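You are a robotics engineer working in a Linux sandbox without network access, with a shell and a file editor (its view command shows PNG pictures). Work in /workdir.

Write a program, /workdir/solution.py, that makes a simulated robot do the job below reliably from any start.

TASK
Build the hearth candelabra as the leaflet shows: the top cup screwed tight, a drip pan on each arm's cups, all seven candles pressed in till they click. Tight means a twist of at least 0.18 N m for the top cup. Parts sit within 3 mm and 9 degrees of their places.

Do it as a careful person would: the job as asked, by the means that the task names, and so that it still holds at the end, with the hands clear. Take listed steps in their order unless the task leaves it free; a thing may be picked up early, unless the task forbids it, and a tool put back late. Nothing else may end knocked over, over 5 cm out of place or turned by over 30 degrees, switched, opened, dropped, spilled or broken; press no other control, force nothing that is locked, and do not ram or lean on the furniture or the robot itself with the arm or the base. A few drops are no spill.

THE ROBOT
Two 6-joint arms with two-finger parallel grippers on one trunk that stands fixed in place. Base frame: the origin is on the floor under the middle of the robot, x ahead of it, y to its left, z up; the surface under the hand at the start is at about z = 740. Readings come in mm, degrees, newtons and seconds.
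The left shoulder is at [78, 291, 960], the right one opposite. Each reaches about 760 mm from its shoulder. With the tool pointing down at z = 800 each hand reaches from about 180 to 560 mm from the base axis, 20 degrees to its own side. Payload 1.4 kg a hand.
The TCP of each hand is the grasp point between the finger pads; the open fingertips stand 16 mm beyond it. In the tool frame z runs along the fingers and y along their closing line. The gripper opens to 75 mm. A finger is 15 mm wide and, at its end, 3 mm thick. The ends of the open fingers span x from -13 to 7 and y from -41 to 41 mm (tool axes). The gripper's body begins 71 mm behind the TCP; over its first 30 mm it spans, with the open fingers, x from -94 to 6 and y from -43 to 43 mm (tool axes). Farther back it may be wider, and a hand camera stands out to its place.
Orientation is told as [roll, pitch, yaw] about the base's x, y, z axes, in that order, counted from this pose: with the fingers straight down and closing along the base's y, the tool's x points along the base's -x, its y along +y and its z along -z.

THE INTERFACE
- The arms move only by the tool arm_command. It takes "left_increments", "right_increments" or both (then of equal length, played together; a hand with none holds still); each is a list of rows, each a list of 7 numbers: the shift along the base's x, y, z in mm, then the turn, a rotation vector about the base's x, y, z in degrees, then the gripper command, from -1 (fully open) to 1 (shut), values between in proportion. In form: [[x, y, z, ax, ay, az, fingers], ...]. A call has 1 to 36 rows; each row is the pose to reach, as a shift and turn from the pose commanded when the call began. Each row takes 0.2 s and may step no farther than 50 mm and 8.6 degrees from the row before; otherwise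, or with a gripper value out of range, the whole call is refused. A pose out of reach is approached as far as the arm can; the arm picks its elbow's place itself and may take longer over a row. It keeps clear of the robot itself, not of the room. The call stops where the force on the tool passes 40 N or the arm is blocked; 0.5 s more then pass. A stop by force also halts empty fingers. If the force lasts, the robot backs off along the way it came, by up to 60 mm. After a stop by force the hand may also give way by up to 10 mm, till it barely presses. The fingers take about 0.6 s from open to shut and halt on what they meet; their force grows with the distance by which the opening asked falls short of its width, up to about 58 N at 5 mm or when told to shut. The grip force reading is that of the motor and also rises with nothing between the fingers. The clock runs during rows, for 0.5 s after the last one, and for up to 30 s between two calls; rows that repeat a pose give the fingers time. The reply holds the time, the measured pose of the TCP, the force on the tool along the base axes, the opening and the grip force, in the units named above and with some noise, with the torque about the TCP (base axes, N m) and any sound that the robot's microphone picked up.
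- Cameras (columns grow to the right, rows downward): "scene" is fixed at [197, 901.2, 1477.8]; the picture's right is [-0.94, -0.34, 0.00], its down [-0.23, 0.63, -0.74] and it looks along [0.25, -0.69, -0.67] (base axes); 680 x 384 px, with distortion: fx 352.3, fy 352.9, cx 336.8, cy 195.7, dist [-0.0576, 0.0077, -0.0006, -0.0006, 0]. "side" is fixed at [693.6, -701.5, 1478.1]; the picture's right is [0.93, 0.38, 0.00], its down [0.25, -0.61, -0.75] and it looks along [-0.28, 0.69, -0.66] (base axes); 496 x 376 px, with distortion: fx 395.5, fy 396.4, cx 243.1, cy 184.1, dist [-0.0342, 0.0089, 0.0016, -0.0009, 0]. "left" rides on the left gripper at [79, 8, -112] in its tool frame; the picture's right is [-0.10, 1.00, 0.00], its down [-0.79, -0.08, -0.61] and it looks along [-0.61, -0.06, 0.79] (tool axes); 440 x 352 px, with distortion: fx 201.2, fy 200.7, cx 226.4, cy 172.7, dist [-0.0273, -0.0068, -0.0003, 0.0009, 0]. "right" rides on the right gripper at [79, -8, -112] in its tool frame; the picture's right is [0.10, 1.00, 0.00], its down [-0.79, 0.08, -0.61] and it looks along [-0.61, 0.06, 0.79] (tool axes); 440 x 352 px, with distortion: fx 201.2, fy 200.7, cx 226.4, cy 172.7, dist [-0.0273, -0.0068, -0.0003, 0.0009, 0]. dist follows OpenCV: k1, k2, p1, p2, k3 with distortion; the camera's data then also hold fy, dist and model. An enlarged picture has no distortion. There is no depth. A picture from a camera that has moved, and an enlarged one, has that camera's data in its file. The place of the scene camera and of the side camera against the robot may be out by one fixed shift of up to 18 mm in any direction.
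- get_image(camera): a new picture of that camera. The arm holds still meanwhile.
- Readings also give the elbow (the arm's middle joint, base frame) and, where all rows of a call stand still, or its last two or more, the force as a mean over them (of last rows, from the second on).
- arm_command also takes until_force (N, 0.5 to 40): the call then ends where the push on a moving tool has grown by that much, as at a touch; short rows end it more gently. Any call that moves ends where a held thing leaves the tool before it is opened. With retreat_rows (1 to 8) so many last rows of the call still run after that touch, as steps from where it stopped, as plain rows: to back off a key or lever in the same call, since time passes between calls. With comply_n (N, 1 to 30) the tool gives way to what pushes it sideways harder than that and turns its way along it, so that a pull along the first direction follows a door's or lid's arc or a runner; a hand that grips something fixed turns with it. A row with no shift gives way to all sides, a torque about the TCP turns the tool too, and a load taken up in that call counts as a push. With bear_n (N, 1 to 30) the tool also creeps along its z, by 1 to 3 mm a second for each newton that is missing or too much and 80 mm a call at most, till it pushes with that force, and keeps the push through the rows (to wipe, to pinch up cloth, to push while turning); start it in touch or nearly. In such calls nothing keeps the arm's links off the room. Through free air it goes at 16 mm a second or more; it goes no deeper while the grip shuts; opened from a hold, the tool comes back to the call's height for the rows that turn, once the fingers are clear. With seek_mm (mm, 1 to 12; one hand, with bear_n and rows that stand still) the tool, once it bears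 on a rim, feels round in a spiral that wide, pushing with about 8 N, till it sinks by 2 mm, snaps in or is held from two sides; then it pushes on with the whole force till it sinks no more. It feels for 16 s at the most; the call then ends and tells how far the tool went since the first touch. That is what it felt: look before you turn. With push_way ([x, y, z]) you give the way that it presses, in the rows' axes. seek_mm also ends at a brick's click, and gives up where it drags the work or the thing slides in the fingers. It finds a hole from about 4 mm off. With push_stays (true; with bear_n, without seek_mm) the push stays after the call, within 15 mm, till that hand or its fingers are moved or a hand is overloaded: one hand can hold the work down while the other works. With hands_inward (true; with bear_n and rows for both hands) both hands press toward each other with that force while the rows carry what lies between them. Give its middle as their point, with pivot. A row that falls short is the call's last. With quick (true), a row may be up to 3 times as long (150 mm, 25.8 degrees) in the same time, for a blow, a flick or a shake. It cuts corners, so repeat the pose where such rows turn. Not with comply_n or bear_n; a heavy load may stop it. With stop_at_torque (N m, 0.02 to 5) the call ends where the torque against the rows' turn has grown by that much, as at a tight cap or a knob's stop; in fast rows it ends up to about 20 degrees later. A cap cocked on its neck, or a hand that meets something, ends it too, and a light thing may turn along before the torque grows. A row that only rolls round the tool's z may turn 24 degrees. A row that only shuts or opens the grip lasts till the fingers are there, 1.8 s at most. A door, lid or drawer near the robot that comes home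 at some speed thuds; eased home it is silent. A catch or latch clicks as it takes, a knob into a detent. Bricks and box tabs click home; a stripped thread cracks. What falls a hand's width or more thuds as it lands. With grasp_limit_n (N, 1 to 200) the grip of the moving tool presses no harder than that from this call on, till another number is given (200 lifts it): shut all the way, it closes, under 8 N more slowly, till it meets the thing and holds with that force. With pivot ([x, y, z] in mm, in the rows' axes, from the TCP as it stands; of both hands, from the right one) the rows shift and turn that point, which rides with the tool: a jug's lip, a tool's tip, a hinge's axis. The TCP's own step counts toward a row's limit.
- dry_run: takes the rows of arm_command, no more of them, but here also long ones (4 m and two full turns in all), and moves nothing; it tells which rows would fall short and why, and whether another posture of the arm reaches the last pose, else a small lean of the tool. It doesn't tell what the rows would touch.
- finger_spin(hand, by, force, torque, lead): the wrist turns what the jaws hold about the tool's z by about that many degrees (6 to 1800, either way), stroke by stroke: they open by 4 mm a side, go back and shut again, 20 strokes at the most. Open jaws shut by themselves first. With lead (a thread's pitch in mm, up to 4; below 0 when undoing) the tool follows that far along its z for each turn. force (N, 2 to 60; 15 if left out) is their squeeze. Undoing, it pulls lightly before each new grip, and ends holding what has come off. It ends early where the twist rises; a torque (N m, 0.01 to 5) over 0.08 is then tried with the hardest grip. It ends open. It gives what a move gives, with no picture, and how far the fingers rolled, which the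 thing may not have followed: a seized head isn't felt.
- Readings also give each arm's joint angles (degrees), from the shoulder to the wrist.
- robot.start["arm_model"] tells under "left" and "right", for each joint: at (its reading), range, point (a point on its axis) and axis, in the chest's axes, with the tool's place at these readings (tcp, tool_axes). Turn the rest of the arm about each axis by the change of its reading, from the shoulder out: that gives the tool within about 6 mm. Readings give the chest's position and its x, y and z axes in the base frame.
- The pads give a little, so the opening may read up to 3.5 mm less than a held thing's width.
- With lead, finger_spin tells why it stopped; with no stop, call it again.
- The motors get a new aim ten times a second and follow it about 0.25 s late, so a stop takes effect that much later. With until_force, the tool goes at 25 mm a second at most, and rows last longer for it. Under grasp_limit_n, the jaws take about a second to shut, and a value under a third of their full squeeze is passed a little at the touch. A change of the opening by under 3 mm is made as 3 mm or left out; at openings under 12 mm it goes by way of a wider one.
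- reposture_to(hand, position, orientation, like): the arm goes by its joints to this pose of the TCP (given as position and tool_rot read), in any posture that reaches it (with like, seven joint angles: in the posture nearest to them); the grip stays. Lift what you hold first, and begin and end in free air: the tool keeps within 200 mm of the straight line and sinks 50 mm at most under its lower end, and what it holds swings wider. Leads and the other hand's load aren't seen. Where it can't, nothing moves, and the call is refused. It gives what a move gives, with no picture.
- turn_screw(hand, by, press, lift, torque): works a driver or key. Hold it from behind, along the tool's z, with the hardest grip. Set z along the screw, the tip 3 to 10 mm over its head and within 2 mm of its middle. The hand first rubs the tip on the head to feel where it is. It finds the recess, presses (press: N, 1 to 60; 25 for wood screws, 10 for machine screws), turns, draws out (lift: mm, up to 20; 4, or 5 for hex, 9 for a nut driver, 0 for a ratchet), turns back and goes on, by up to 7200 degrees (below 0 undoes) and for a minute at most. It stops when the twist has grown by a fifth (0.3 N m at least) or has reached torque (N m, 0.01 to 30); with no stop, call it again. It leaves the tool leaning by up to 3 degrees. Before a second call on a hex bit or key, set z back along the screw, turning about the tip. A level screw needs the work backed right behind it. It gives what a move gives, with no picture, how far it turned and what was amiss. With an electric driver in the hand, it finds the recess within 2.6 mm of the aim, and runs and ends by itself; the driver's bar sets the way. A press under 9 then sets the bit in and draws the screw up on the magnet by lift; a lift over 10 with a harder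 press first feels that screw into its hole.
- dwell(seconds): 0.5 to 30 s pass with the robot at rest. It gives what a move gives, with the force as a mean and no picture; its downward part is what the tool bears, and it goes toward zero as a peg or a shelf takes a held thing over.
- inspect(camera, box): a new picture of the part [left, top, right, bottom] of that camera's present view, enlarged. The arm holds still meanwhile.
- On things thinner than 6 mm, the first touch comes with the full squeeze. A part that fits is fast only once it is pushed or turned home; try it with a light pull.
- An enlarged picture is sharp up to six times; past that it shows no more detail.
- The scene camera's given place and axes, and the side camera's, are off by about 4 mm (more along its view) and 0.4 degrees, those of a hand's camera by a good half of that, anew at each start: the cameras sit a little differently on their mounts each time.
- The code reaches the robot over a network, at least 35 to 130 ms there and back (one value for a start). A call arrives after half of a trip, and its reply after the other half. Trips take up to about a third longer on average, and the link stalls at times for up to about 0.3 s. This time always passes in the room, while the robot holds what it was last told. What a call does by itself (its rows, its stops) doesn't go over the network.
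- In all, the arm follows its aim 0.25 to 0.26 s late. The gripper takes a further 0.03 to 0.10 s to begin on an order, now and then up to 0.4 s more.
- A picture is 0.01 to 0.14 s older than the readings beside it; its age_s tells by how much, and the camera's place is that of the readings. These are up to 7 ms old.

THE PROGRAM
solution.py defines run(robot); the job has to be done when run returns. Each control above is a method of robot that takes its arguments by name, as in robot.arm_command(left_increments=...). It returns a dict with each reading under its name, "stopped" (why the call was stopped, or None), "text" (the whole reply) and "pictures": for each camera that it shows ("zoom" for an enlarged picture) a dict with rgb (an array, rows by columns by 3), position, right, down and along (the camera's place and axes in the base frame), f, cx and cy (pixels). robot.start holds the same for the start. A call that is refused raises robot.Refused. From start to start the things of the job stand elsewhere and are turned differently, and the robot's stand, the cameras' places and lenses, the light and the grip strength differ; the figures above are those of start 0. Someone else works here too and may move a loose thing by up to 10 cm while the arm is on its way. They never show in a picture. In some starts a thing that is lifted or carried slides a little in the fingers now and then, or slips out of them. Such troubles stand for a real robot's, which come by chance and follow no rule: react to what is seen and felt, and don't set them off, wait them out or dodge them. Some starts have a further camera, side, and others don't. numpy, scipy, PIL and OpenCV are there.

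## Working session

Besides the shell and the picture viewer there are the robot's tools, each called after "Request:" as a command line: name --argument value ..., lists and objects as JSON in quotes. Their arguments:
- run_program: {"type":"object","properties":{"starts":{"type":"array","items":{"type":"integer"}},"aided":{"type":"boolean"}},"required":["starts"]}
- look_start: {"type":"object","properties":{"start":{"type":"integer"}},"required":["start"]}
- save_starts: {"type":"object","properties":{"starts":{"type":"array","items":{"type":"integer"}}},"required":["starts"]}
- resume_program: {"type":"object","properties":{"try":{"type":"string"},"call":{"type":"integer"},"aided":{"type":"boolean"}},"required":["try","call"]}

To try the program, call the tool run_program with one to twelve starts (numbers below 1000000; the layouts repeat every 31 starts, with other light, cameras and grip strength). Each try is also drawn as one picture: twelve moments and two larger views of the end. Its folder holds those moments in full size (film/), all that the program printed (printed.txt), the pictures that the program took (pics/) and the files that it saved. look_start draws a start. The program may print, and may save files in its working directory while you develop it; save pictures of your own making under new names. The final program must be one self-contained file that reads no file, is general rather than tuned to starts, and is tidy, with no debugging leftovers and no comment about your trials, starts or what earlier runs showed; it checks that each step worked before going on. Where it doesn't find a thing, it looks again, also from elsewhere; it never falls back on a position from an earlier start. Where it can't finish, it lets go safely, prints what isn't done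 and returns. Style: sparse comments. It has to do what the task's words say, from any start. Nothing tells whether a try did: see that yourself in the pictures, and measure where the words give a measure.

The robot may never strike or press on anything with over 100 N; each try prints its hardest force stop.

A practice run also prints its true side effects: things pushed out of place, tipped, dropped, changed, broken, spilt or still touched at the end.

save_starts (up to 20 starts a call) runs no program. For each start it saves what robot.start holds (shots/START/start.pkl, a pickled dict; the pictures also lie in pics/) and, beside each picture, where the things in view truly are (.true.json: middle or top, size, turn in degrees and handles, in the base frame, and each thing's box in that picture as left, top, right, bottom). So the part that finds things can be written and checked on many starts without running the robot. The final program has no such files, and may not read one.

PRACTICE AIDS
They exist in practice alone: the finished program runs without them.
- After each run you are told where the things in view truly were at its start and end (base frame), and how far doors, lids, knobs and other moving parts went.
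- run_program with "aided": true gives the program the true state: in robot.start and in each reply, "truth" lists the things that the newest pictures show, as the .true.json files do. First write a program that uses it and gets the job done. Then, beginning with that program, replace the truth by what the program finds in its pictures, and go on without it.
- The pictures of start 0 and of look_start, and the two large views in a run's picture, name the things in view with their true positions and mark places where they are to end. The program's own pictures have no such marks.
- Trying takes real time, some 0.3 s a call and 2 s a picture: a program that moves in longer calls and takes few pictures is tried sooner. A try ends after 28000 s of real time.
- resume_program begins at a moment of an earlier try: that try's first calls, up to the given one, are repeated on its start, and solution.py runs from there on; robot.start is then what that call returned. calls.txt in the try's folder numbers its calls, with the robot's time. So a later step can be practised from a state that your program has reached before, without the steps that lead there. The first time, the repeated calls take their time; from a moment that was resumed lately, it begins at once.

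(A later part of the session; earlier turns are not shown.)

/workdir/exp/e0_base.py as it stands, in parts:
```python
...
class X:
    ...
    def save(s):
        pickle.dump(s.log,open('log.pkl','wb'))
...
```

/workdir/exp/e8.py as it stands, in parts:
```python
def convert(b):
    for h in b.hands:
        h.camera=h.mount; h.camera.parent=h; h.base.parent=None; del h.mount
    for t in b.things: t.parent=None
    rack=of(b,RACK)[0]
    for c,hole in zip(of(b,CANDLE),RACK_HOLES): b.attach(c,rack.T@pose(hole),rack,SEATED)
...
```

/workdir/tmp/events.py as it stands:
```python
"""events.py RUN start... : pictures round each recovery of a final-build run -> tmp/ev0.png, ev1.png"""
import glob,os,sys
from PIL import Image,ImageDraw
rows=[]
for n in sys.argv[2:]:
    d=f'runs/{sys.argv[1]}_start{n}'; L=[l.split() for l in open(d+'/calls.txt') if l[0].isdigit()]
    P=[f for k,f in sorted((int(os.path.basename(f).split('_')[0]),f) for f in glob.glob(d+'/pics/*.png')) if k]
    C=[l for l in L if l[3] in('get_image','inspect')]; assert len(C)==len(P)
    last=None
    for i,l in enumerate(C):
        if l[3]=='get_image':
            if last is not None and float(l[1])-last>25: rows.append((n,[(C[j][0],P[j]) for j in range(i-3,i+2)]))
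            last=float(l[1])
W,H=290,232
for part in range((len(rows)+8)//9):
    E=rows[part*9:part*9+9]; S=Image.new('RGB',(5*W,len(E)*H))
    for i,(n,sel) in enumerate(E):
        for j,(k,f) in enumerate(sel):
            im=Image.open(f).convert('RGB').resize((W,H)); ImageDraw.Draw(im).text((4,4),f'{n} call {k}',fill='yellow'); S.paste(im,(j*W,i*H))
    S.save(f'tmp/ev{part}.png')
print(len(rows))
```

Request:
run_program --starts '[1024,1025,1026,1027,1028,1029,1030,1031,1035,1036,1039,1040]'

```text
start 1024: the program ran to its end; ended at 2013 s after 1018 calls; force stops 0; side effects: none; picture: runs/048_start1024/film.png
truly, at the start (base frame, mm): candelabra foot middle [432.0, 305.0, 827.0], turned -7.0 degrees; brass sleeve middle [406.0, 161.0, 754.0], turned 71.0 degrees; long iron arm middle [330.0, 613.0, 760.0], turned -6.0 degrees; brass sleeve middle [544.0, 35.0, 754.0], turned -126.0 degrees; medium iron arm middle [302.0, 436.0, 760.0], turned -6.0 degrees; brass sleeve middle [268.0, -36.0, 754.0], turned -155.0 degrees; short iron arm middle [439.0, 524.0, 760.0], turned 3.0 degrees; drip pan middle [337.0, 171.0, 745.0], turned -68.0 degrees; drip pan middle [376.0, -218.0, 745.0], turned -178.0 degrees; drip pan middle [415.0, -320.0, 745.0], turned 171.0 degrees; drip pan middle [253.0, -177.0, 745.0], turned -66.0 degrees; drip pan middle [259.0, 74.0, 745.0], turned -104.0 degrees; drip pan middle [230.0, -272.0, 745.0], turned 79.0 degrees; top cup middle [260.0, 258.0, 756.0], turned 19.0 degrees; dinner candle middle [473.0, -51.0, 794.0], turned -91.0 degrees; dinner candle middle [472.0, -103.0, 794.0], turned -91.0 degrees
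truly, at the end (base frame, mm): candelabra foot middle [416.0, 164.0, 827.0], turned 1.0 degrees; brass sleeve middle [416.0, 165.0, 832.0], turned -24.0 degrees; long iron arm middle [416.0, 164.0, 824.0], turned 1.0 degrees; brass sleeve middle [417.0, 164.0, 874.0], turned -80.0 degrees; medium iron arm middle [416.0, 164.0, 866.0], turned 60.0 degrees; brass sleeve middle [416.0, 164.0, 790.0], turned 100.0 degrees; short iron arm middle [416.0, 164.0, 908.0], turned -60.0 degrees; drip pan middle [379.0, 229.0, 909.0], turned 124.0 degrees; drip pan middle [469.0, 255.0, 867.0], turned -121.0 degrees; drip pan middle [365.0, 73.0, 867.0], turned -144.0 degrees; drip pan middle [552.0, 165.0, 825.0], turned -18.0 degrees; drip pan middle [281.0, 162.0, 825.0], turned -79.0 degrees; drip pan middle [455.0, 100.0, 909.0], turned 118.0 degrees; top cup middle [416.0, 164.0, 922.0], turned 137.0 degrees; dinner candle middle [551.0, 166.0, 870.0], turned -94.0 degrees; dinner candle middle [468.0, 255.0, 912.0], turned -59.0 degrees
The candelabra is built.

start 1025: the program ran to its end; ended at 1764 s after 882 calls; force stops 0; side effects: none; picture: runs/048_start1025/film.png
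truly, at the start (base frame, mm): candelabra foot middle [518.0, 162.0, 827.0], turned 92.0 degrees; brass sleeve middle [297.0, 189.0, 754.0], turned 25.0 degrees; long iron arm middle [479.0, 490.0, 760.0], turned 11.0 degrees; brass sleeve middle [398.0, 183.0, 754.0], turned -62.0 degrees; medium iron arm middle [437.0, 406.0, 760.0], turned 1.0 degrees; brass sleeve middle [388.0, 125.0, 754.0], turned 116.0 degrees; short iron arm middle [442.0, 625.0, 760.0], turned 11.0 degrees; drip pan middle [304.0, 21.0, 745.0], turned 28.0 degrees; drip pan middle [275.0, -66.0, 745.0], turned -132.0 degrees; drip pan middle [228.0, -178.0, 745.0], turned 81.0 degrees; drip pan middle [348.0, -379.0, 745.0], turned -140.0 degrees; drip pan middle [394.0, -169.0, 745.0], turned 93.0 degrees; drip pan middle [286.0, -280.0, 745.0], turned 170.0 degrees; top cup middle [435.0, 46.0, 756.0], turned 74.0 degrees; dinner candle middle [465.0, -75.0, 794.0], turned -74.0 degrees; dinner candle middle [480.0, -125.0, 794.0], turned -74.0 degrees
truly, at the end (base frame, mm): candelabra foot middle [295.0, 5.0, 827.0], turned 60.0 degrees; brass sleeve middle [295.0, 5.0, 790.0], turned 85.0 degrees; long iron arm middle [295.0, 5.0, 824.0], turned -120.0 degrees; brass sleeve middle [295.0, 4.0, 874.0], turned -121.0 degrees; medium iron arm middle [295.0, 5.0, 866.0], turned -61.0 degrees; brass sleeve middle [295.0, 4.0, 832.0], turned -174.0 degrees; short iron arm middle [295.0, 5.0, 908.0], turned -1.0 degrees; drip pan middle [363.0, 121.0, 825.0], turned 75.0 degrees; drip pan middle [347.0, -86.0, 867.0], turned 166.0 degrees; drip pan middle [220.0, 5.0, 909.0], turned -88.0 degrees; drip pan middle [243.0, 97.0, 867.0], turned 11.0 degrees; drip pan middle [370.0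, 4.0, 909.0], turned 105.0 degrees; drip pan middle [227.0, -113.0, 825.0], turned -179.0 degrees; top cup middle [295.0, 5.0, 922.0], turned -1.0 degrees; dinner candle middle [220.0, 6.0, 954.0], turned -37.0 degrees; dinner candle middle [363.0, 122.0, 870.0], turned -36.0 degrees
The candelabra is built.

start 1026: the program ran to its end; ended at 1685 s after 829 calls; force stops 0; side effects: none; picture: runs/048_start1026/film.png
truly, at the start (base frame, mm): candelabra foot middle [325.0, 230.0, 827.0], turned -138.0 degrees; brass sleeve middle [525.0, 233.0, 754.0], turned 107.0 degrees; long iron arm middle [467.0, 531.0, 760.0], turned 1.0 degrees; brass sleeve middle [339.0, 380.0, 754.0], turned -93.0 degrees; medium iron arm middle [424.0, 453.0, 760.0], turned -5.0 degrees; brass sleeve middle [513.0, 131.0, 754.0], turned -25.0 degrees; short iron arm middle [366.0, 701.0, 760.0], turned -167.0 degrees; drip pan middle [456.0, 70.0, 745.0], turned -96.0 degrees; drip pan middle [351.0, 31.0, 745.0], turned 54.0 degrees; drip pan middle [499.0, -247.0, 745.0], turned -114.0 degrees; drip pan middle [586.0, 68.0, 745.0], turned 28.0 degrees; drip pan middle [281.0, -125.0, 745.0], turned 52.0 degrees; drip pan middle [408.0, -160.0, 745.0], turned -178.0 degrees; top cup middle [539.0, 335.0, 756.0], turned -57.0 degrees; dinner candle middle [474.0, -10.0, 794.0], turned -90.0 degrees; dinner candle middle [474.0, -62.0, 794.0], turned -90.0 degrees
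truly, at the end (base frame, mm): candelabra foot middle [325.0, 230.0, 827.0], turned -138.0 degrees; brass sleeve middle [325.0, 230.0, 832.0], turned 90.0 degrees; long iron arm middle [325.0, 230.0, 824.0], turned 42.0 degrees; brass sleeve middle [325.0, 230.0, 790.0], turned 154.0 degrees; medium iron arm middle [325.0, 230.0, 866.0], turned -79.0 degrees; brass sleeve middle [325.0, 230.0, 874.0], turned -18.0 degrees; short iron arm middle [325.0, 230.0, 908.0], turned 161.0 degrees; drip pan middle [425.0, 319.0, 825.0], turned -128.0 degrees; drip pan middle [224.0, 141.0, 825.0], turned 84.0 degrees; drip pan middle [345.0, 127.0, 867.0], turned -120.0 degrees; drip pan middle [253.0, 254.0, 909.0], turned 11.0 degrees; drip pan middle [303.0, 333.0, 867.0], turned 103.0 degrees; drip pan middle [397.0, 206.0, 909.0], turned 174.0 degrees; top cup middle [325.0, 230.0, 922.0], turned -14.0 degrees; dinner candle middle [426.0, 320.0, 870.0], turned -78.0 degrees; dinner candle middle [304.0, 333.0, 912.0], turned -79.0 degrees
The candelabra is built.

start 1027: the program ran to its end; ended at 1988 s after 970 calls; force stops 0; side effects: none; picture: runs/048_start1027/film.png
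truly, at the start (base frame, mm): candelabra foot middle [454.0, 17.0, 827.0], turned -89.0 degrees; brass sleeve middle [505.0, 131.0, 754.0], turned -19.0 degrees; long iron arm middle [500.0, 338.0, 760.0], turned 176.0 degrees; brass sleeve middle [347.0, 148.0, 754.0], turned 80.0 degrees; medium iron arm middle [420.0, 260.0, 760.0], turned -2.0 degrees; brass sleeve middle [579.0, 5.0, 754.0], turned 86.0 degrees; short iron arm middle [426.0, 480.0, 760.0], turned -109.0 degrees; drip pan middle [278.0, -185.0, 745.0], turned 113.0 degrees; drip pan middle [293.0, -6.0, 745.0], turned -142.0 degrees; drip pan middle [357.0, -334.0, 745.0], turned 8.0 degrees; drip pan middle [480.0, -110.0, 745.0], turned -62.0 degrees; drip pan middle [488.0, -489.0, 745.0], turned 57.0 degrees; drip pan middle [265.0, -343.0, 745.0], turned -112.0 degrees; top cup middle [400.0, 187.0, 756.0], turned 96.0 degrees; dinner candle middle [482.0, -204.0, 794.0], turned -94.0 degrees; dinner candle middle [479.0, -256.0, 794.0], turned -94.0 degrees
truly, at the end (base frame, mm): candelabra foot middle [320.0, -11.0, 827.0], turned -120.0 degrees; brass sleeve middle [319.0, -10.0, 832.0], turned -36.0 degrees; long iron arm middle [320.0, -11.0, 824.0], turned -120.0 degrees; brass sleeve middle [319.0, -11.0, 790.0], turned 175.0 degrees; medium iron arm middle [320.0, -11.0, 866.0], turned -60.0 degrees; brass sleeve middle [319.0, -10.0, 874.0], turned 110.0 degrees; short iron arm middle [320.0, -10.0, 908.0], turned -180.0 degrees; drip pan middle [245.0, -11.0, 909.0], turned 76.0 degrees; drip pan middle [371.0, -101.0, 867.0], turned 147.0 degrees; drip pan middle [388.0, 106.0, 825.0], turned 47.0 degrees; drip pan middle [251.0, -128.0, 825.0], turned -82.0 degrees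; drip pan middle [267.0, 80.0, 867.0], turned -177.0 degrees; drip pan middle [394.0, -11.0, 909.0], turned -123.0 degrees; top cup middle [320.0, -11.0, 922.0], turned 96.0 degrees; dinner candle middle [320.0, -11.0, 969.0], turned -48.0 degrees; dinner candle middle [245.0, -10.0, 954.0], turned -48.0 degrees
The candelabra is built.

start 1028: the program ran to its end; ended at 1804 s after 893 calls; force stops 0; side effects: none; picture: runs/048_start1028/film.png
truly, at the start (base frame, mm): candelabra foot middle [496.0, 47.0, 827.0], turned -94.0 degrees; brass sleeve middle [307.0, 236.0, 754.0], turned 177.0 degrees; long iron arm middle [496.0, 308.0, 760.0], turned 18.0 degrees; brass sleeve middle [665.0, 49.0, 754.0], turned 74.0 degrees; medium iron arm middle [494.0, 199.0, 760.0], turned -3.0 degrees; brass sleeve middle [615.0, -87.0, 754.0], turned 147.0 degrees; short iron arm middle [507.0, 519.0, 760.0], turned 176.0 degrees; drip pan middle [417.0, -187.0, 745.0], turned -71.0 degrees; drip pan middle [355.0, -75.0, 745.0], turned 166.0 degrees; drip pan middle [388.0, -483.0, 745.0], turned -134.0 degrees; drip pan middle [669.0, -334.0, 745.0], turned -107.0 degrees; drip pan middle [442.0, -81.0, 745.0], turned -105.0 degrees; drip pan middle [443.0, -353.0, 745.0], turned -137.0 degrees; top cup middle [371.0, 116.0, 756.0], turned 88.0 degrees; dinner candle middle [536.0, -165.0, 794.0], turned -93.0 degrees; dinner candle middle [533.0, -217.0, 794.0], turned -93.0 degrees
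truly, at the end (base frame, mm): candelabra foot middle [326.0, -20.0, 827.0], turned -120.0 degrees; brass sleeve middle [325.0, -20.0, 790.0], turned -63.0 degrees; long iron arm middle [326.0, -20.0, 824.0], turned 60.0 degrees; brass sleeve middle [326.0, -20.0, 874.0], turned 54.0 degrees; medium iron arm middle [326.0, -20.0, 866.0], turned -60.0 degrees; brass sleeve middle [326.0, -19.0, 832.0], turned -179.0 degrees; short iron arm middle [326.0, -20.0, 908.0], turned 179.0 degrees; drip pan middle [273.0, 71.0, 867.0], turned -12.0 degrees; drip pan middle [394.0, 96.0, 825.0], turned 151.0 degrees; drip pan middle [257.0, -136.0, 825.0], turned -86.0 degrees; drip pan middle [401.0, -20.0, 909.0], turned -84.0 degrees; drip pan middle [378.0, -111.0, 867.0], turned -178.0 degrees; drip pan middle [250.0, -19.0, 909.0], turned -77.0 degrees; top cup middle [326.0, -20.0, 922.0], turned 62.0 degrees; dinner candle middle [251.0, -19.0, 954.0], turned -36.0 degrees; dinner candle middle [378.0, -111.0, 912.0], turned -145.0 degrees
The candelabra is built.

start 1029: the program ran to its end; ended at 1787 s after 933 calls; force stops 0; side effects: none; picture: runs/048_start1029/film.png
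truly, at the start (base frame, mm): candelabra foot middle [399.0, -104.0, 827.0], turned 2.0 degrees; brass sleeve middle [228.0, -133.0, 754.0], turned -9.0 degrees; long iron arm middle [339.0, 286.0, 760.0], turned 10.0 degrees; brass sleeve middle [266.0, -41.0, 754.0], turned 84.0 degrees; medium iron arm middle [336.0, 168.0, 760.0], turned -8.0 degrees; brass sleeve middle [541.0, -16.0, 754.0], turned 69.0 degrees; short iron arm middle [370.0, 468.0, 760.0], turned 113.0 degrees; drip pan middle [315.0, -453.0, 745.0], turned -55.0 degrees; drip pan middle [401.0, -544.0, 745.0], turned 88.0 degrees; drip pan middle [221.0, -325.0, 745.0], turned -6.0 degrees; drip pan middle [200.0, -406.0, 745.0], turned 83.0 degrees; drip pan middle [537.0, -118.0, 745.0], turned 178.0 degrees; drip pan middle [621.0, -306.0, 745.0], turned -168.0 degrees; top cup middle [487.0, 53.0, 756.0], turned -175.0 degrees; dinner candle middle [420.0, -262.0, 794.0], turned -90.0 degrees; dinner candle middle [421.0, -314.0, 794.0], turned -90.0 degrees
truly, at the end (base frame, mm): candelabra foot middle [313.0, -16.0, 827.0], turned 60.0 degrees; brass sleeve middle [313.0, -16.0, 790.0], turned -120.0 degrees; long iron arm middle [313.0, -16.0, 824.0], turned 59.0 degrees; brass sleeve middle [312.0, -17.0, 832.0], turned -168.0 degrees; medium iron arm middle [313.0, -16.0, 866.0], turned 120.0 degrees; brass sleeve middle [313.0, -16.0, 874.0], turned 115.0 degrees; short iron arm middle [313.0, -16.0, 908.0], turned -2.0 degrees; drip pan middle [243.0, -133.0, 825.0], turned -13.0 degrees; drip pan middle [261.0, 75.0, 867.0], turned -106.0 degrees; drip pan middle [364.0, -108.0, 867.0], turned -18.0 degrees; drip pan middle [239.0, -14.0, 909.0], turned -145.0 degrees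; drip pan middle [382.0, 99.0, 825.0], turned -163.0 degrees; drip pan middle [388.0, -18.0, 909.0], turned -111.0 degrees; top cup middle [313.0, -16.0, 922.0], turned -94.0 degrees; dinner candle middle [388.0, -18.0, 954.0], turned -62.0 degrees; dinner candle middle [382.0, 100.0, 870.0], turned -36.0 degrees
The candelabra is built.

start 1030: the program ran to its end; ended at 1785 s after 890 calls; force stops 0; side effects: none; picture: runs/048_start1030/film.png
truly, at the start (base frame, mm): candelabra foot middle [470.0, 123.0, 827.0], turned -115.0 degrees; brass sleeve middle [424.0, 251.0, 754.0], turned 10.0 degrees; long iron arm middle [533.0, 479.0, 760.0], turned 180.0 degrees; brass sleeve middle [502.0, 265.0, 754.0], turned 139.0 degrees; medium iron arm middle [444.0, 365.0, 760.0], turned -2.0 degrees; brass sleeve middle [596.0, 50.0, 754.0], turned -97.0 degrees; short iron arm middle [474.0, 618.0, 760.0], turned -121.0 degrees; drip pan middle [292.0, -299.0, 745.0], turned 145.0 degrees; drip pan middle [430.0, -259.0, 745.0], turned -117.0 degrees; drip pan middle [293.0, 4.0, 745.0], turned 5.0 degrees; drip pan middle [456.0, -44.0, 745.0], turned -155.0 degrees; drip pan middle [321.0, 109.0, 745.0], turned 99.0 degrees; drip pan middle [379.0, -167.0, 745.0], turned 51.0 degrees; top cup middle [335.0, 520.0, 756.0], turned 143.0 degrees; dinner candle middle [599.0, -66.0, 794.0], turned -112.0 degrees; dinner candle middle [580.0, -114.0, 794.0], turned -112.0 degrees
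truly, at the end (base frame, mm): candelabra foot middle [327.0, 40.0, 827.0], turned -120.0 degrees; brass sleeve middle [327.0, 40.0, 790.0], turned 98.0 degrees; long iron arm middle [327.0, 40.0, 824.0], turned 60.0 degrees; brass sleeve middle [327.0, 40.0, 832.0], turned 79.0 degrees; medium iron arm middle [328.0, 40.0, 866.0], turned -60.0 degrees; brass sleeve middle [327.0, 39.0, 874.0], turned -123.0 degrees; short iron arm middle [328.0, 40.0, 908.0], turned -180.0 degrees; drip pan middle [381.0, -51.0, 867.0], turned 109.0 degrees; drip pan middle [252.0, 39.0, 909.0], turned -99.0 degrees; drip pan middle [275.0, 131.0, 867.0], turned 15.0 degrees; drip pan middle [403.0, 41.0, 909.0], turned -155.0 degrees; drip pan middle [261.0, -78.0, 825.0], turned 51.0 degrees; drip pan middle [394.0, 157.0, 825.0], turned 111.0 degrees; top cup middle [327.0, 40.0, 922.0], turned 136.0 degrees; dinner candle middle [253.0, 40.0, 954.0], turned -71.0 degrees; dinner candle middle [381.0, -51.0, 912.0], turned -84.0 degrees
The candelabra is built.

start 1031: the program ran to its end; ended at 1704 s after 867 calls; force stops 0; side effects: none; picture: runs/048_start1031/film.png
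truly, at the start (base frame, mm): candelabra foot middle [496.0, 3.0, 827.0], turned 171.0 degrees; brass sleeve middle [604.0, 127.0, 754.0], turned 17.0 degrees; long iron arm middle [504.0, 266.0, 760.0], turned 2.0 degrees; brass sleeve middle [621.0, 24.0, 754.0], turned 158.0 degrees; medium iron arm middle [421.0, 174.0, 760.0], turned 0.0 degrees; brass sleeve middle [621.0, 179.0, 754.0], turned -5.0 degrees; short iron arm middle [429.0, 423.0, 760.0], turned -97.0 degrees; drip pan middle [355.0, -75.0, 745.0], turned -149.0 degrees; drip pan middle [363.0, -160.0, 745.0], turned 70.0 degrees; drip pan middle [348.0, -358.0, 745.0], turned 33.0 degrees; drip pan middle [640.0, -80.0, 745.0], turned -9.0 degrees; drip pan middle [357.0, -252.0, 745.0], turned -142.0 degrees; drip pan middle [580.0, -164.0, 745.0], turned 51.0 degrees; top cup middle [547.0, 374.0, 756.0], turned 67.0 degrees; dinner candle middle [517.0, -267.0, 794.0], turned -110.0 degrees; dinner candle middle [499.0, -315.0, 794.0], turned -110.0 degrees
truly, at the end (base frame, mm): candelabra foot middle [329.0, 20.0, 827.0], turned 135.0 degrees; brass sleeve middle [329.0, 20.0, 790.0], turned 56.0 degrees; long iron arm middle [329.0, 20.0, 824.0], turned -45.0 degrees; brass sleeve middle [330.0, 20.0, 874.0], turned 145.0 degrees; medium iron arm middle [329.0, 20.0, 866.0], turned 15.0 degrees; brass sleeve middle [329.0, 20.0, 832.0], turned -37.0 degrees; short iron arm middle [329.0, 20.0, 908.0], turned 75.0 degrees; drip pan middle [228.0, -7.0, 867.0], turned -118.0 degrees; drip pan middle [431.0, 48.0, 867.0], turned 73.0 degrees; drip pan middle [424.0, -76.0, 825.0], turned 47.0 degrees; drip pan middle [310.0, -52.0, 909.0], turned 8.0 degrees; drip pan middle [234.0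, 117.0, 825.0], turned -66.0 degrees; drip pan middle [349.0, 93.0, 909.0], turned 91.0 degrees; top cup middle [329.0, 20.0, 922.0], turned 5.0 degrees; dinner candle middle [310.0, -52.0, 954.0], turned -69.0 degrees; dinner candle middle [431.0, 47.0, 912.0], turned -69.0 degrees
The candelabra is built.

start 1035: the program ran to its end; ended at 1803 s after 879 calls; force stops 0; side effects: none; picture: runs/048_start1035/film.png
truly, at the start (base frame, mm): candelabra foot middle [505.0, 199.0, 827.0], turned -134.0 degrees; brass sleeve middle [325.0, 232.0, 754.0], turned 88.0 degrees; long iron arm middle [526.0, 497.0, 760.0], turned 2.0 degrees; brass sleeve middle [333.0, 71.0, 754.0], turned 5.0 degrees; medium iron arm middle [406.0, 358.0, 760.0], turned 3.0 degrees; brass sleeve middle [329.0, 120.0, 754.0], turned -30.0 degrees; short iron arm middle [395.0, 664.0, 760.0], turned -13.0 degrees; drip pan middle [575.0, 29.0, 745.0], turned -37.0 degrees; drip pan middle [352.0, -115.0, 745.0], turned 51.0 degrees; drip pan middle [330.0, -319.0, 745.0], turned 176.0 degrees; drip pan middle [728.0, -125.0, 745.0], turned -71.0 degrees; drip pan middle [572.0, -310.0, 745.0], turned 70.0 degrees; drip pan middle [434.0, -302.0, 745.0], turned 22.0 degrees; top cup middle [602.0, 386.0, 756.0], turned -165.0 degrees; dinner candle middle [487.0, -72.0, 794.0], turned -72.0 degrees; dinner candle middle [503.0, -121.0, 794.0], turned -72.0 degrees
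truly, at the end (base frame, mm): candelabra foot middle [334.0, 39.0, 827.0], turned -136.0 degrees; brass sleeve middle [334.0, 39.0, 790.0], turned 143.0 degrees; long iron arm middle [334.0, 39.0, 824.0], turned -136.0 degrees; brass sleeve middle [334.0, 39.0, 874.0], turned 0.0 degrees; medium iron arm middle [334.0, 39.0, 866.0], turned -77.0 degrees; brass sleeve middle [334.0, 39.0, 832.0], turned 38.0 degrees; short iron arm middle [334.0, 39.0, 908.0], turned -17.0 degrees; drip pan middle [262.0, 61.0, 909.0], turned -78.0 degrees; drip pan middle [432.0, 132.0, 825.0], turned 105.0 degrees; drip pan middle [236.0, -55.0, 825.0], turned 172.0 degrees; drip pan middle [406.0, 18.0, 909.0], turned 24.0 degrees; drip pan middle [309.0, 140.0, 867.0], turned 128.0 degrees; drip pan middle [358.0, -63.0, 867.0], turned 5.0 degrees; top cup middle [334.0, 39.0, 922.0], turned 25.0 degrees; dinner candle middle [432.0, 132.0, 870.0], turned -28.0 degrees; dinner candle middle [236.0, -54.0, 870.0], turned -137.0 degrees
The candelabra is built.

start 1036: the program ran to its end; ended at 2016 s after 1045 calls; force stops 0; side effects: none; picture: runs/048_start1036/film.png
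truly, at the start (base frame, mm): candelabra foot middle [518.0, 97.0, 827.0], turned 68.0 degrees; brass sleeve middle [258.0, 215.0, 754.0], turned -4.0 degrees; long iron arm middle [432.0, 429.0, 760.0], turned 7.0 degrees; brass sleeve middle [410.0, -45.0, 754.0], turned 9.0 degrees; medium iron arm middle [347.0, 325.0, 760.0], turned 174.0 degrees; brass sleeve middle [252.0, 151.0, 754.0], turned 60.0 degrees; short iron arm middle [373.0, 612.0, 760.0], turned -98.0 degrees; drip pan middle [334.0, 156.0, 745.0], turned 164.0 degrees; drip pan middle [311.0, -148.0, 745.0], turned -73.0 degrees; drip pan middle [364.0, -297.0, 745.0], turned -164.0 degrees; drip pan middle [265.0, 64.0, 745.0], turned 5.0 degrees; drip pan middle [601.0, -221.0, 745.0], turned 49.0 degrees; drip pan middle [394.0, -138.0, 745.0], turned -104.0 degrees; top cup middle [532.0, -37.0, 756.0], turned -30.0 degrees; dinner candle middle [474.0, -110.0, 794.0], turned -90.0 degrees; dinner candle middle [474.0, -162.0, 794.0], turned -90.0 degrees
truly, at the end (base frame, mm): candelabra foot middle [339.0, 80.0, 827.0], turned 30.0 degrees; brass sleeve middle [339.0, 81.0, 790.0], turned -106.0 degrees; long iron arm middle [339.0, 80.0, 824.0], turned -91.0 degrees; brass sleeve middle [340.0, 80.0, 874.0], turned -80.0 degrees; medium iron arm middle [339.0, 80.0, 866.0], turned 149.0 degrees; brass sleeve middle [340.0, 80.0, 832.0], turned 3.0 degrees; short iron arm middle [339.0, 80.0, 908.0], turned -152.0 degrees; drip pan middle [341.0, 214.0, 825.0], turned -136.0 degrees; drip pan middle [429.0, 27.0, 867.0], turned -120.0 degrees; drip pan middle [249.0, 135.0, 867.0], turned -75.0 degrees; drip pan middle [338.0, -54.0, 825.0], turned -7.0 degrees; drip pan middle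 [274.0, 45.0, 909.0], turned 84.0 degrees; drip pan middle [406.0, 115.0, 909.0], turned -114.0 degrees; top cup middle [339.0, 80.0, 922.0], turned 131.0 degrees; dinner candle middle [342.0, 215.0, 870.0], turned -79.0 degrees; dinner candle middle [429.0, 27.0, 912.0], turned -67.0 degrees
The candelabra is built.

start 1039: the program ran to its end; ended at 2108 s after 1029 calls; force stops 0; side effects: none; picture: runs/048_start1039/film.png
truly, at the start (base frame, mm): candelabra foot middle [426.0, 191.0, 827.0], turned -100.0 degrees; brass sleeve middle [313.0, 126.0, 754.0], turned 10.0 degrees; long iron arm middle [470.0, 398.0, 760.0], turned -2.0 degrees; brass sleeve middle [413.0, 456.0, 754.0], turned 175.0 degrees; medium iron arm middle [482.0, 328.0, 760.0], turned -3.0 degrees; brass sleeve middle [488.0, 5.0, 754.0], turned -14.0 degrees; short iron arm middle [560.0, 563.0, 760.0], turned 13.0 degrees; drip pan middle [418.0, 47.0, 745.0], turned 44.0 degrees; drip pan middle [398.0, -42.0, 745.0], turned 178.0 degrees; drip pan middle [493.0, -400.0, 745.0], turned -165.0 degrees; drip pan middle [642.0, 25.0, 745.0], turned 121.0 degrees; drip pan middle [395.0, -372.0, 745.0], turned -115.0 degrees; drip pan middle [677.0, -65.0, 745.0], turned 49.0 degrees; top cup middle [592.0, 240.0, 756.0], turned 152.0 degrees; dinner candle middle [535.0, -112.0, 794.0], turned -103.0 degrees; dinner candle middle [523.0, -163.0, 794.0], turned -103.0 degrees
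truly, at the end (base frame, mm): candelabra foot middle [438.0, 89.0, 827.0], turned -61.0 degrees; brass sleeve middle [439.0, 89.0, 874.0], turned 44.0 degrees; long iron arm middle [438.0, 89.0, 824.0], turned -1.0 degrees; brass sleeve middle [439.0, 88.0, 790.0], turned 60.0 degrees; medium iron arm middle [438.0, 89.0, 866.0], turned -121.0 degrees; brass sleeve middle [438.0, 89.0, 832.0], turned -5.0 degrees; short iron arm middle [438.0, 89.0, 908.0], turned -61.0 degrees; drip pan middle [493.0, 178.0, 867.0], turned -31.0 degrees; drip pan middle [303.0, 91.0, 825.0], turned -122.0 degrees; drip pan middle [403.0, 155.0, 909.0], turned -71.0 degrees; drip pan middle [574.0, 86.0, 825.0], turned 130.0 degrees; drip pan middle [385.0, -1.0, 867.0], turned -104.0 degrees; drip pan middle [475.0, 23.0, 909.0], turned 121.0 degrees; top cup middle [438.0, 89.0, 922.0], turned -122.0 degrees; dinner candle middle [573.0, 87.0, 870.0], turned -120.0 degrees; dinner candle middle [492.0, 179.0, 912.0], turned -74.0 degrees
The candelabra is built.

start 1040: the program ran to its end; ended at 1855 s after 896 calls; force stops 0; side effects: none; picture: runs/048_start1040/film.png
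truly, at the start (base frame, mm): candelabra foot middle [538.0, 91.0, 827.0], turned -176.0 degrees; brass sleeve middle [336.0, 96.0, 754.0], turned 36.0 degrees; long iron arm middle [535.0, 391.0, 760.0], turned 4.0 degrees; brass sleeve middle [660.0, -21.0, 754.0], turned -156.0 degrees; medium iron arm middle [498.0, 304.0, 760.0], turned 0.0 degrees; brass sleeve middle [386.0, 139.0, 754.0], turned 62.0 degrees; short iron arm middle [426.0, 500.0, 760.0], turned 15.0 degrees; drip pan middle [680.0, -87.0, 745.0], turned -159.0 degrees; drip pan middle [370.0, -303.0, 745.0], turned 78.0 degrees; drip pan middle [632.0, -423.0, 745.0], turned -113.0 degrees; drip pan middle [536.0, -81.0, 745.0], turned 10.0 degrees; drip pan middle [465.0, -412.0, 745.0], turned -96.0 degrees; drip pan middle [363.0, -80.0, 745.0], turned -143.0 degrees; top cup middle [693.0, 169.0, 756.0], turned 57.0 degrees; dinner candle middle [469.0, -206.0, 794.0], turned -55.0 degrees; dinner candle middle [499.0, -248.0, 794.0], turned -55.0 degrees
truly, at the end (base frame, mm): candelabra foot middle [385.0, 78.0, 827.0], turned 120.0 degrees; brass sleeve middle [385.0, 79.0, 832.0], turned -147.0 degrees; long iron arm middle [385.0, 78.0, 824.0], turned -61.0 degrees; brass sleeve middle [385.0, 79.0, 874.0], turned -131.0 degrees; medium iron arm middle [385.0, 78.0, 866.0], turned -1.0 degrees; brass sleeve middle [385.0, 78.0, 790.0], turned -46.0 degrees; short iron arm middle [385.0, 78.0, 908.0], turned -121.0 degrees; drip pan middle [347.0, 14.0, 909.0], turned -120.0 degrees; drip pan middle [451.0, -39.0, 825.0], turned 29.0 degrees; drip pan middle [491.0, 78.0, 867.0], turned -66.0 degrees; drip pan middle [424.0, 142.0, 909.0], turned -2.0 degrees; drip pan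 middle [281.0, 80.0, 867.0], turned 59.0 degrees; drip pan middle [318.0, 196.0, 825.0], turned -123.0 degrees; top cup middle [385.0, 78.0, 922.0], turned -163.0 degrees; dinner candle middle [451.0, -40.0, 870.0], turned -37.0 degrees; dinner candle middle [490.0, 77.0, 912.0], turned -12.0 degrees
The candelabra is built.
```

```bash
cd /workdir && export OMP_NUM_THREADS=1 OPENBLAS_NUM_THREADS=1 && md5sum solution.py && python3 - <<'P'
import glob
from PIL import Image,ImageDraw
D=sorted(glob.glob('runs/048_start*')); S=Image.new('RGB',(1440,1080))
for i,d in enumerate(D):
    im=Image.open(sorted(glob.glob(d+'/film/*.png'))[-1]).convert('RGB'); im=im.crop((190,60,450,320)).resize((360,360),Image.LANCZOS)
    ImageDraw.Draw(im).text((4,4),d[-4:],fill='yellow'); S.paste(im,(i%4*360,i//4*360))
S.save('tmp/ends.png')
P
rm -f tmp/ev?.png; python3 tmp/events.py 048 1024 1025 1026 1027 1028 1029 1030 1031 1035 1036 1039 1040; ls tmp/ev?.png
```

```text
f596719294961538c7617fb7243284b4  solution.py
19
tmp/ev0.png
tmp/ev1.png
tmp/ev2.png
```

View /workdir/tmp/ends.png

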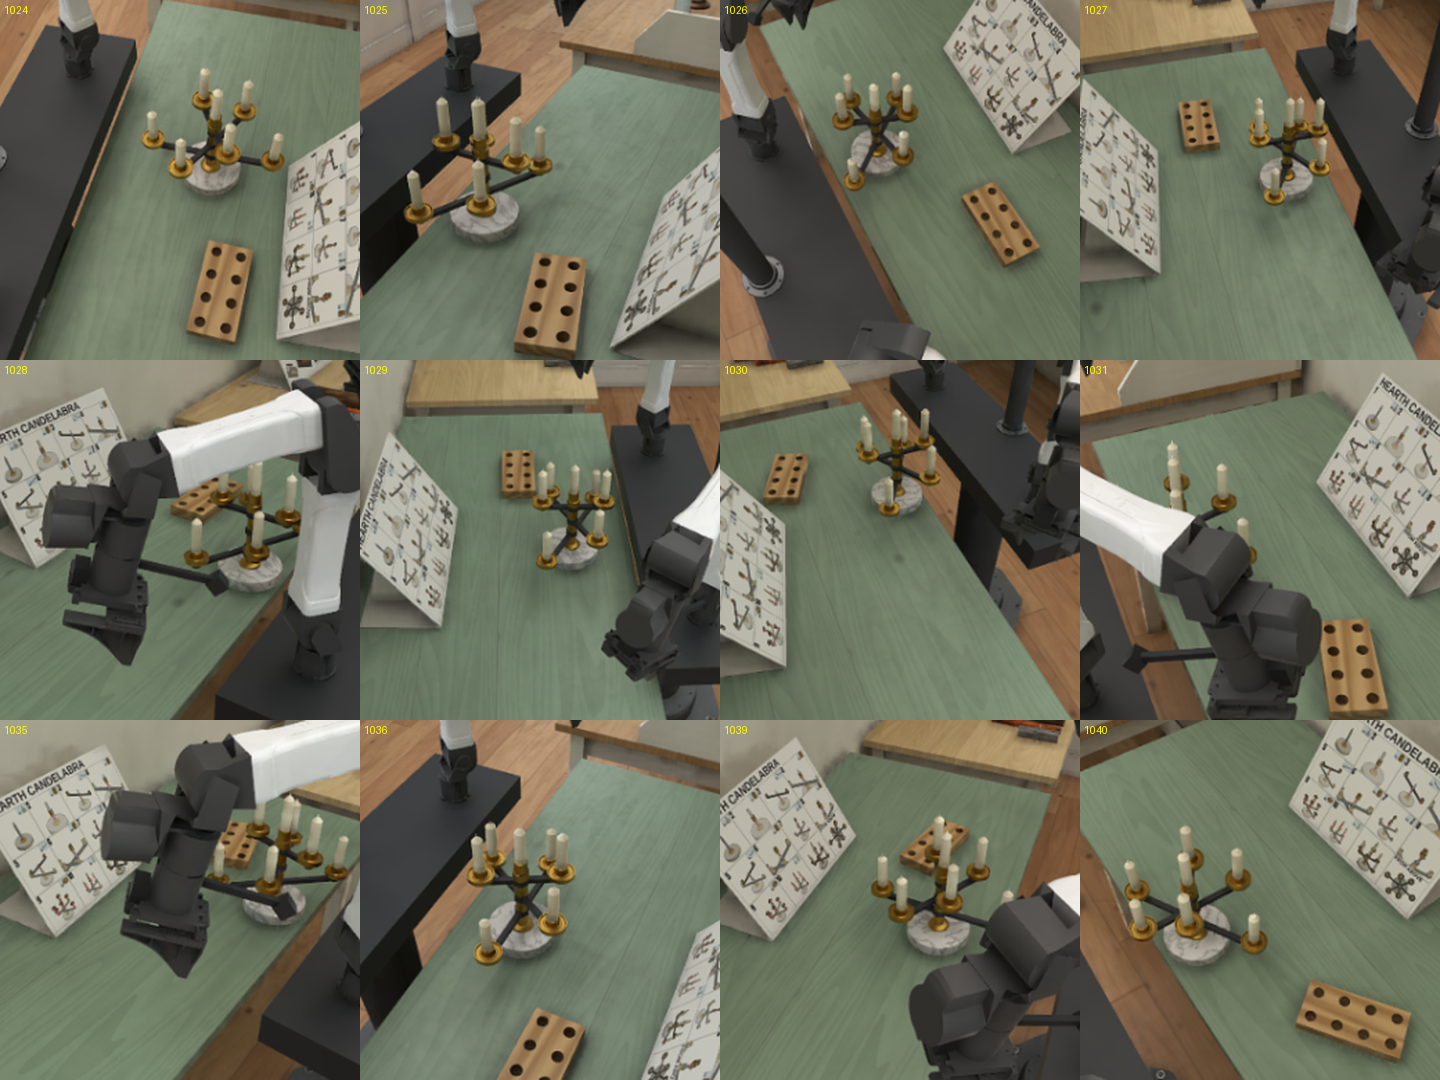

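View /workdir/tmp/ev0.png

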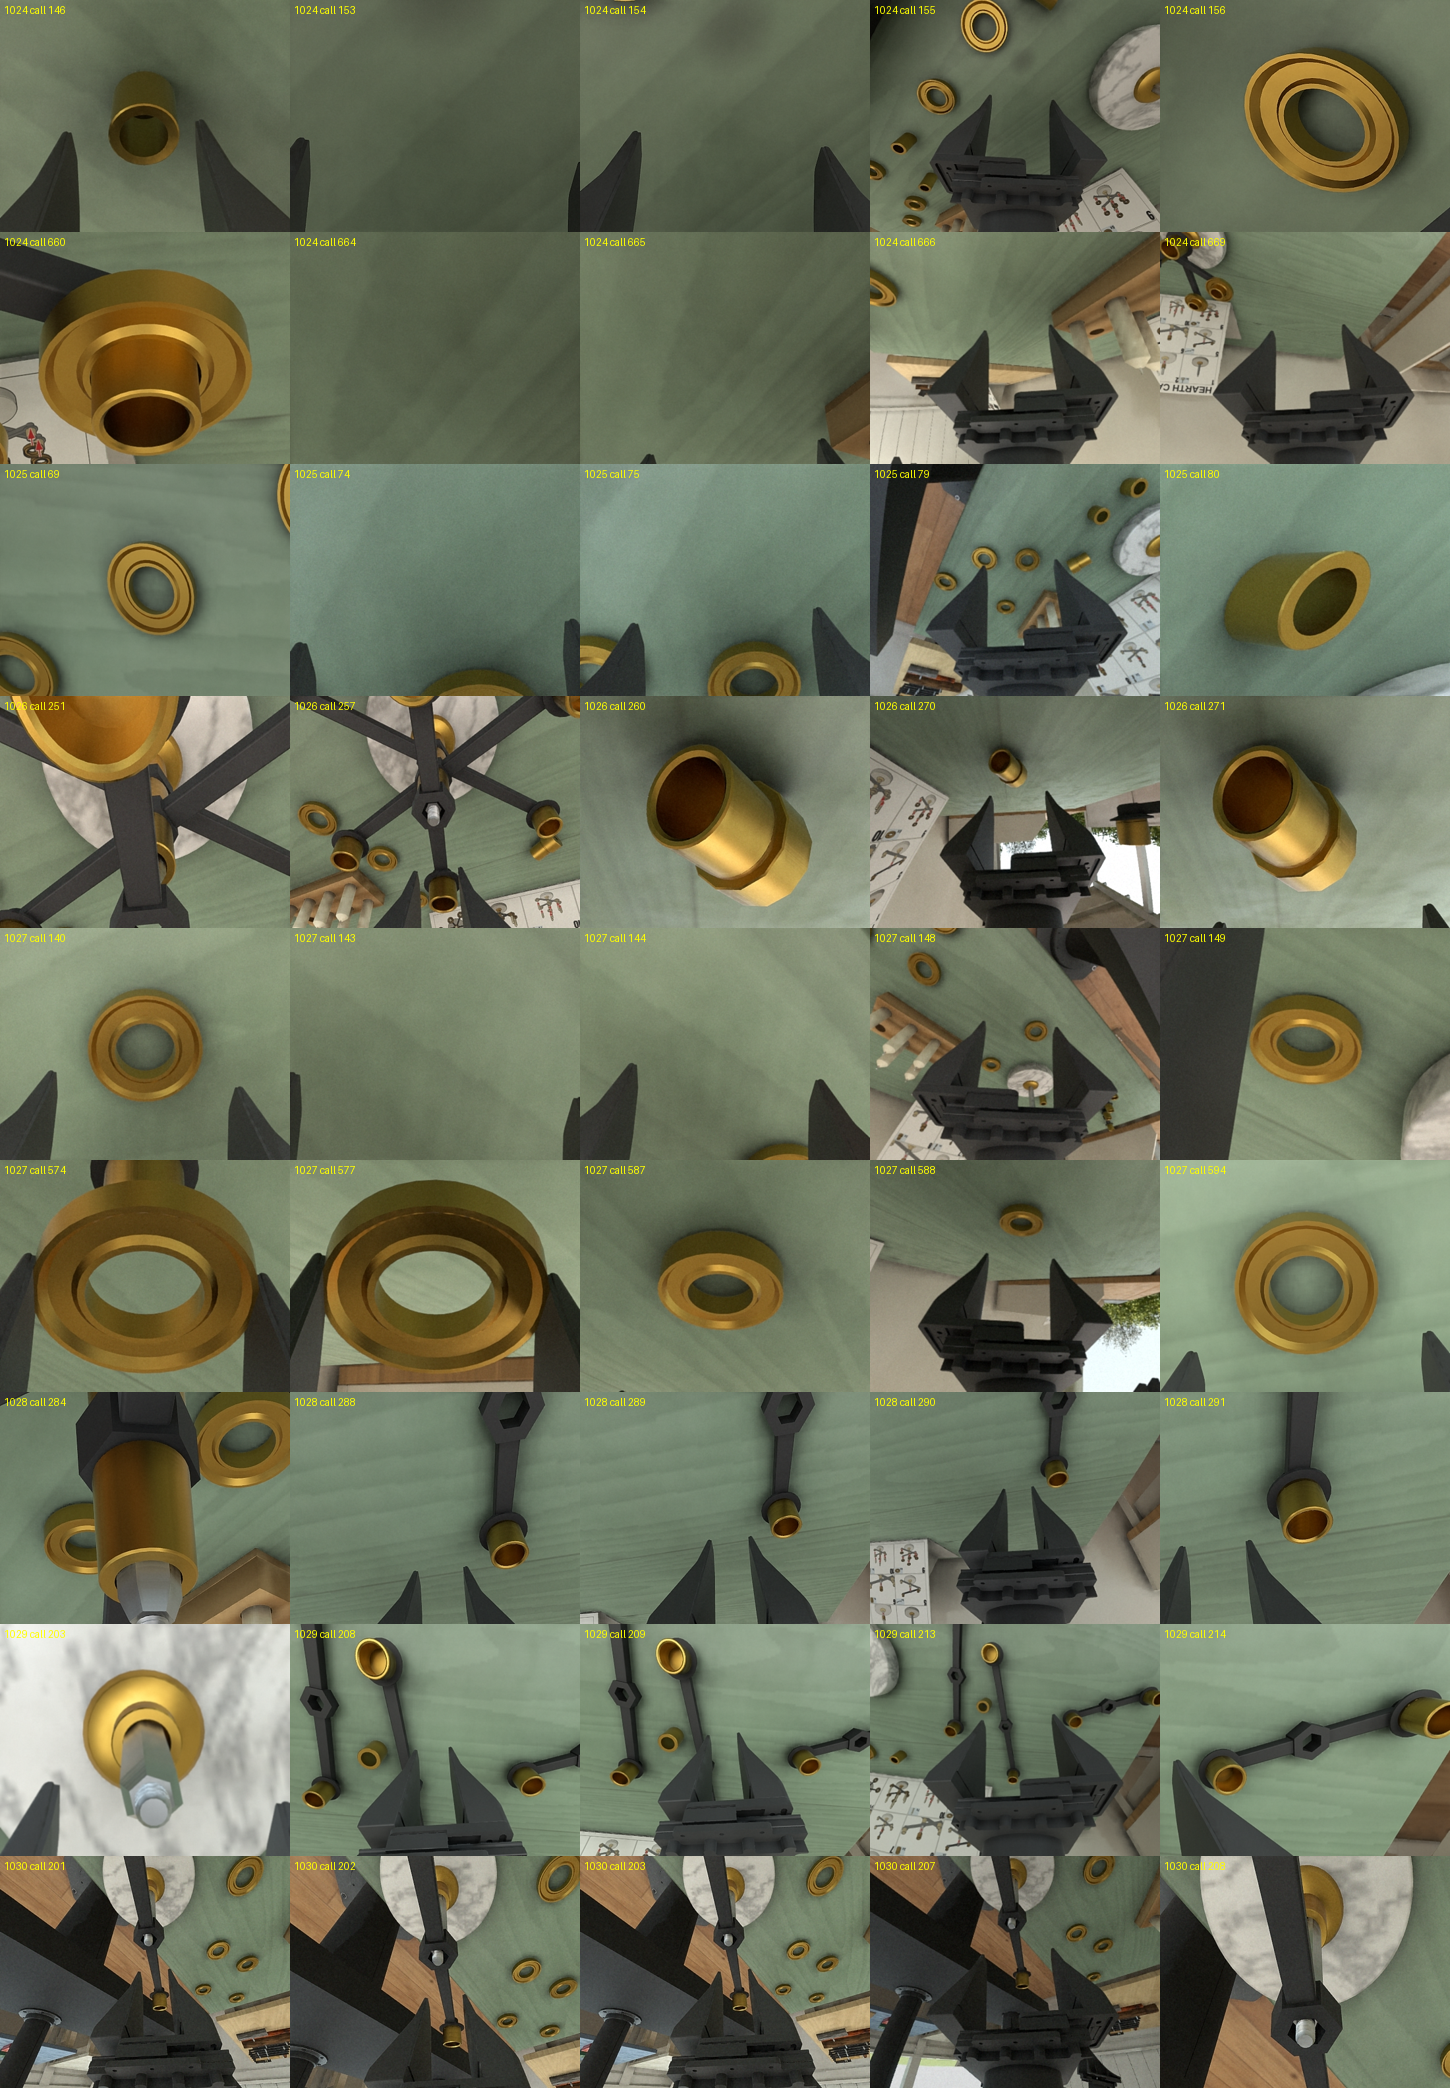

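```bash
cd /workdir && python3 -c "
from PIL import Image
a,b=[Image.open(f'tmp/ev{i}.png') for i in (1,2)]; S=Image.new('RGB',(a.width,a.height+b.height)); S.paste(a,(0,0)); S.paste(b,(0,a.height)); S.resize((int(S.width*.8),int(S.height*.8)),Image.LANCZOS).save('tmp/a.png')"
```

```text
(no output)
```

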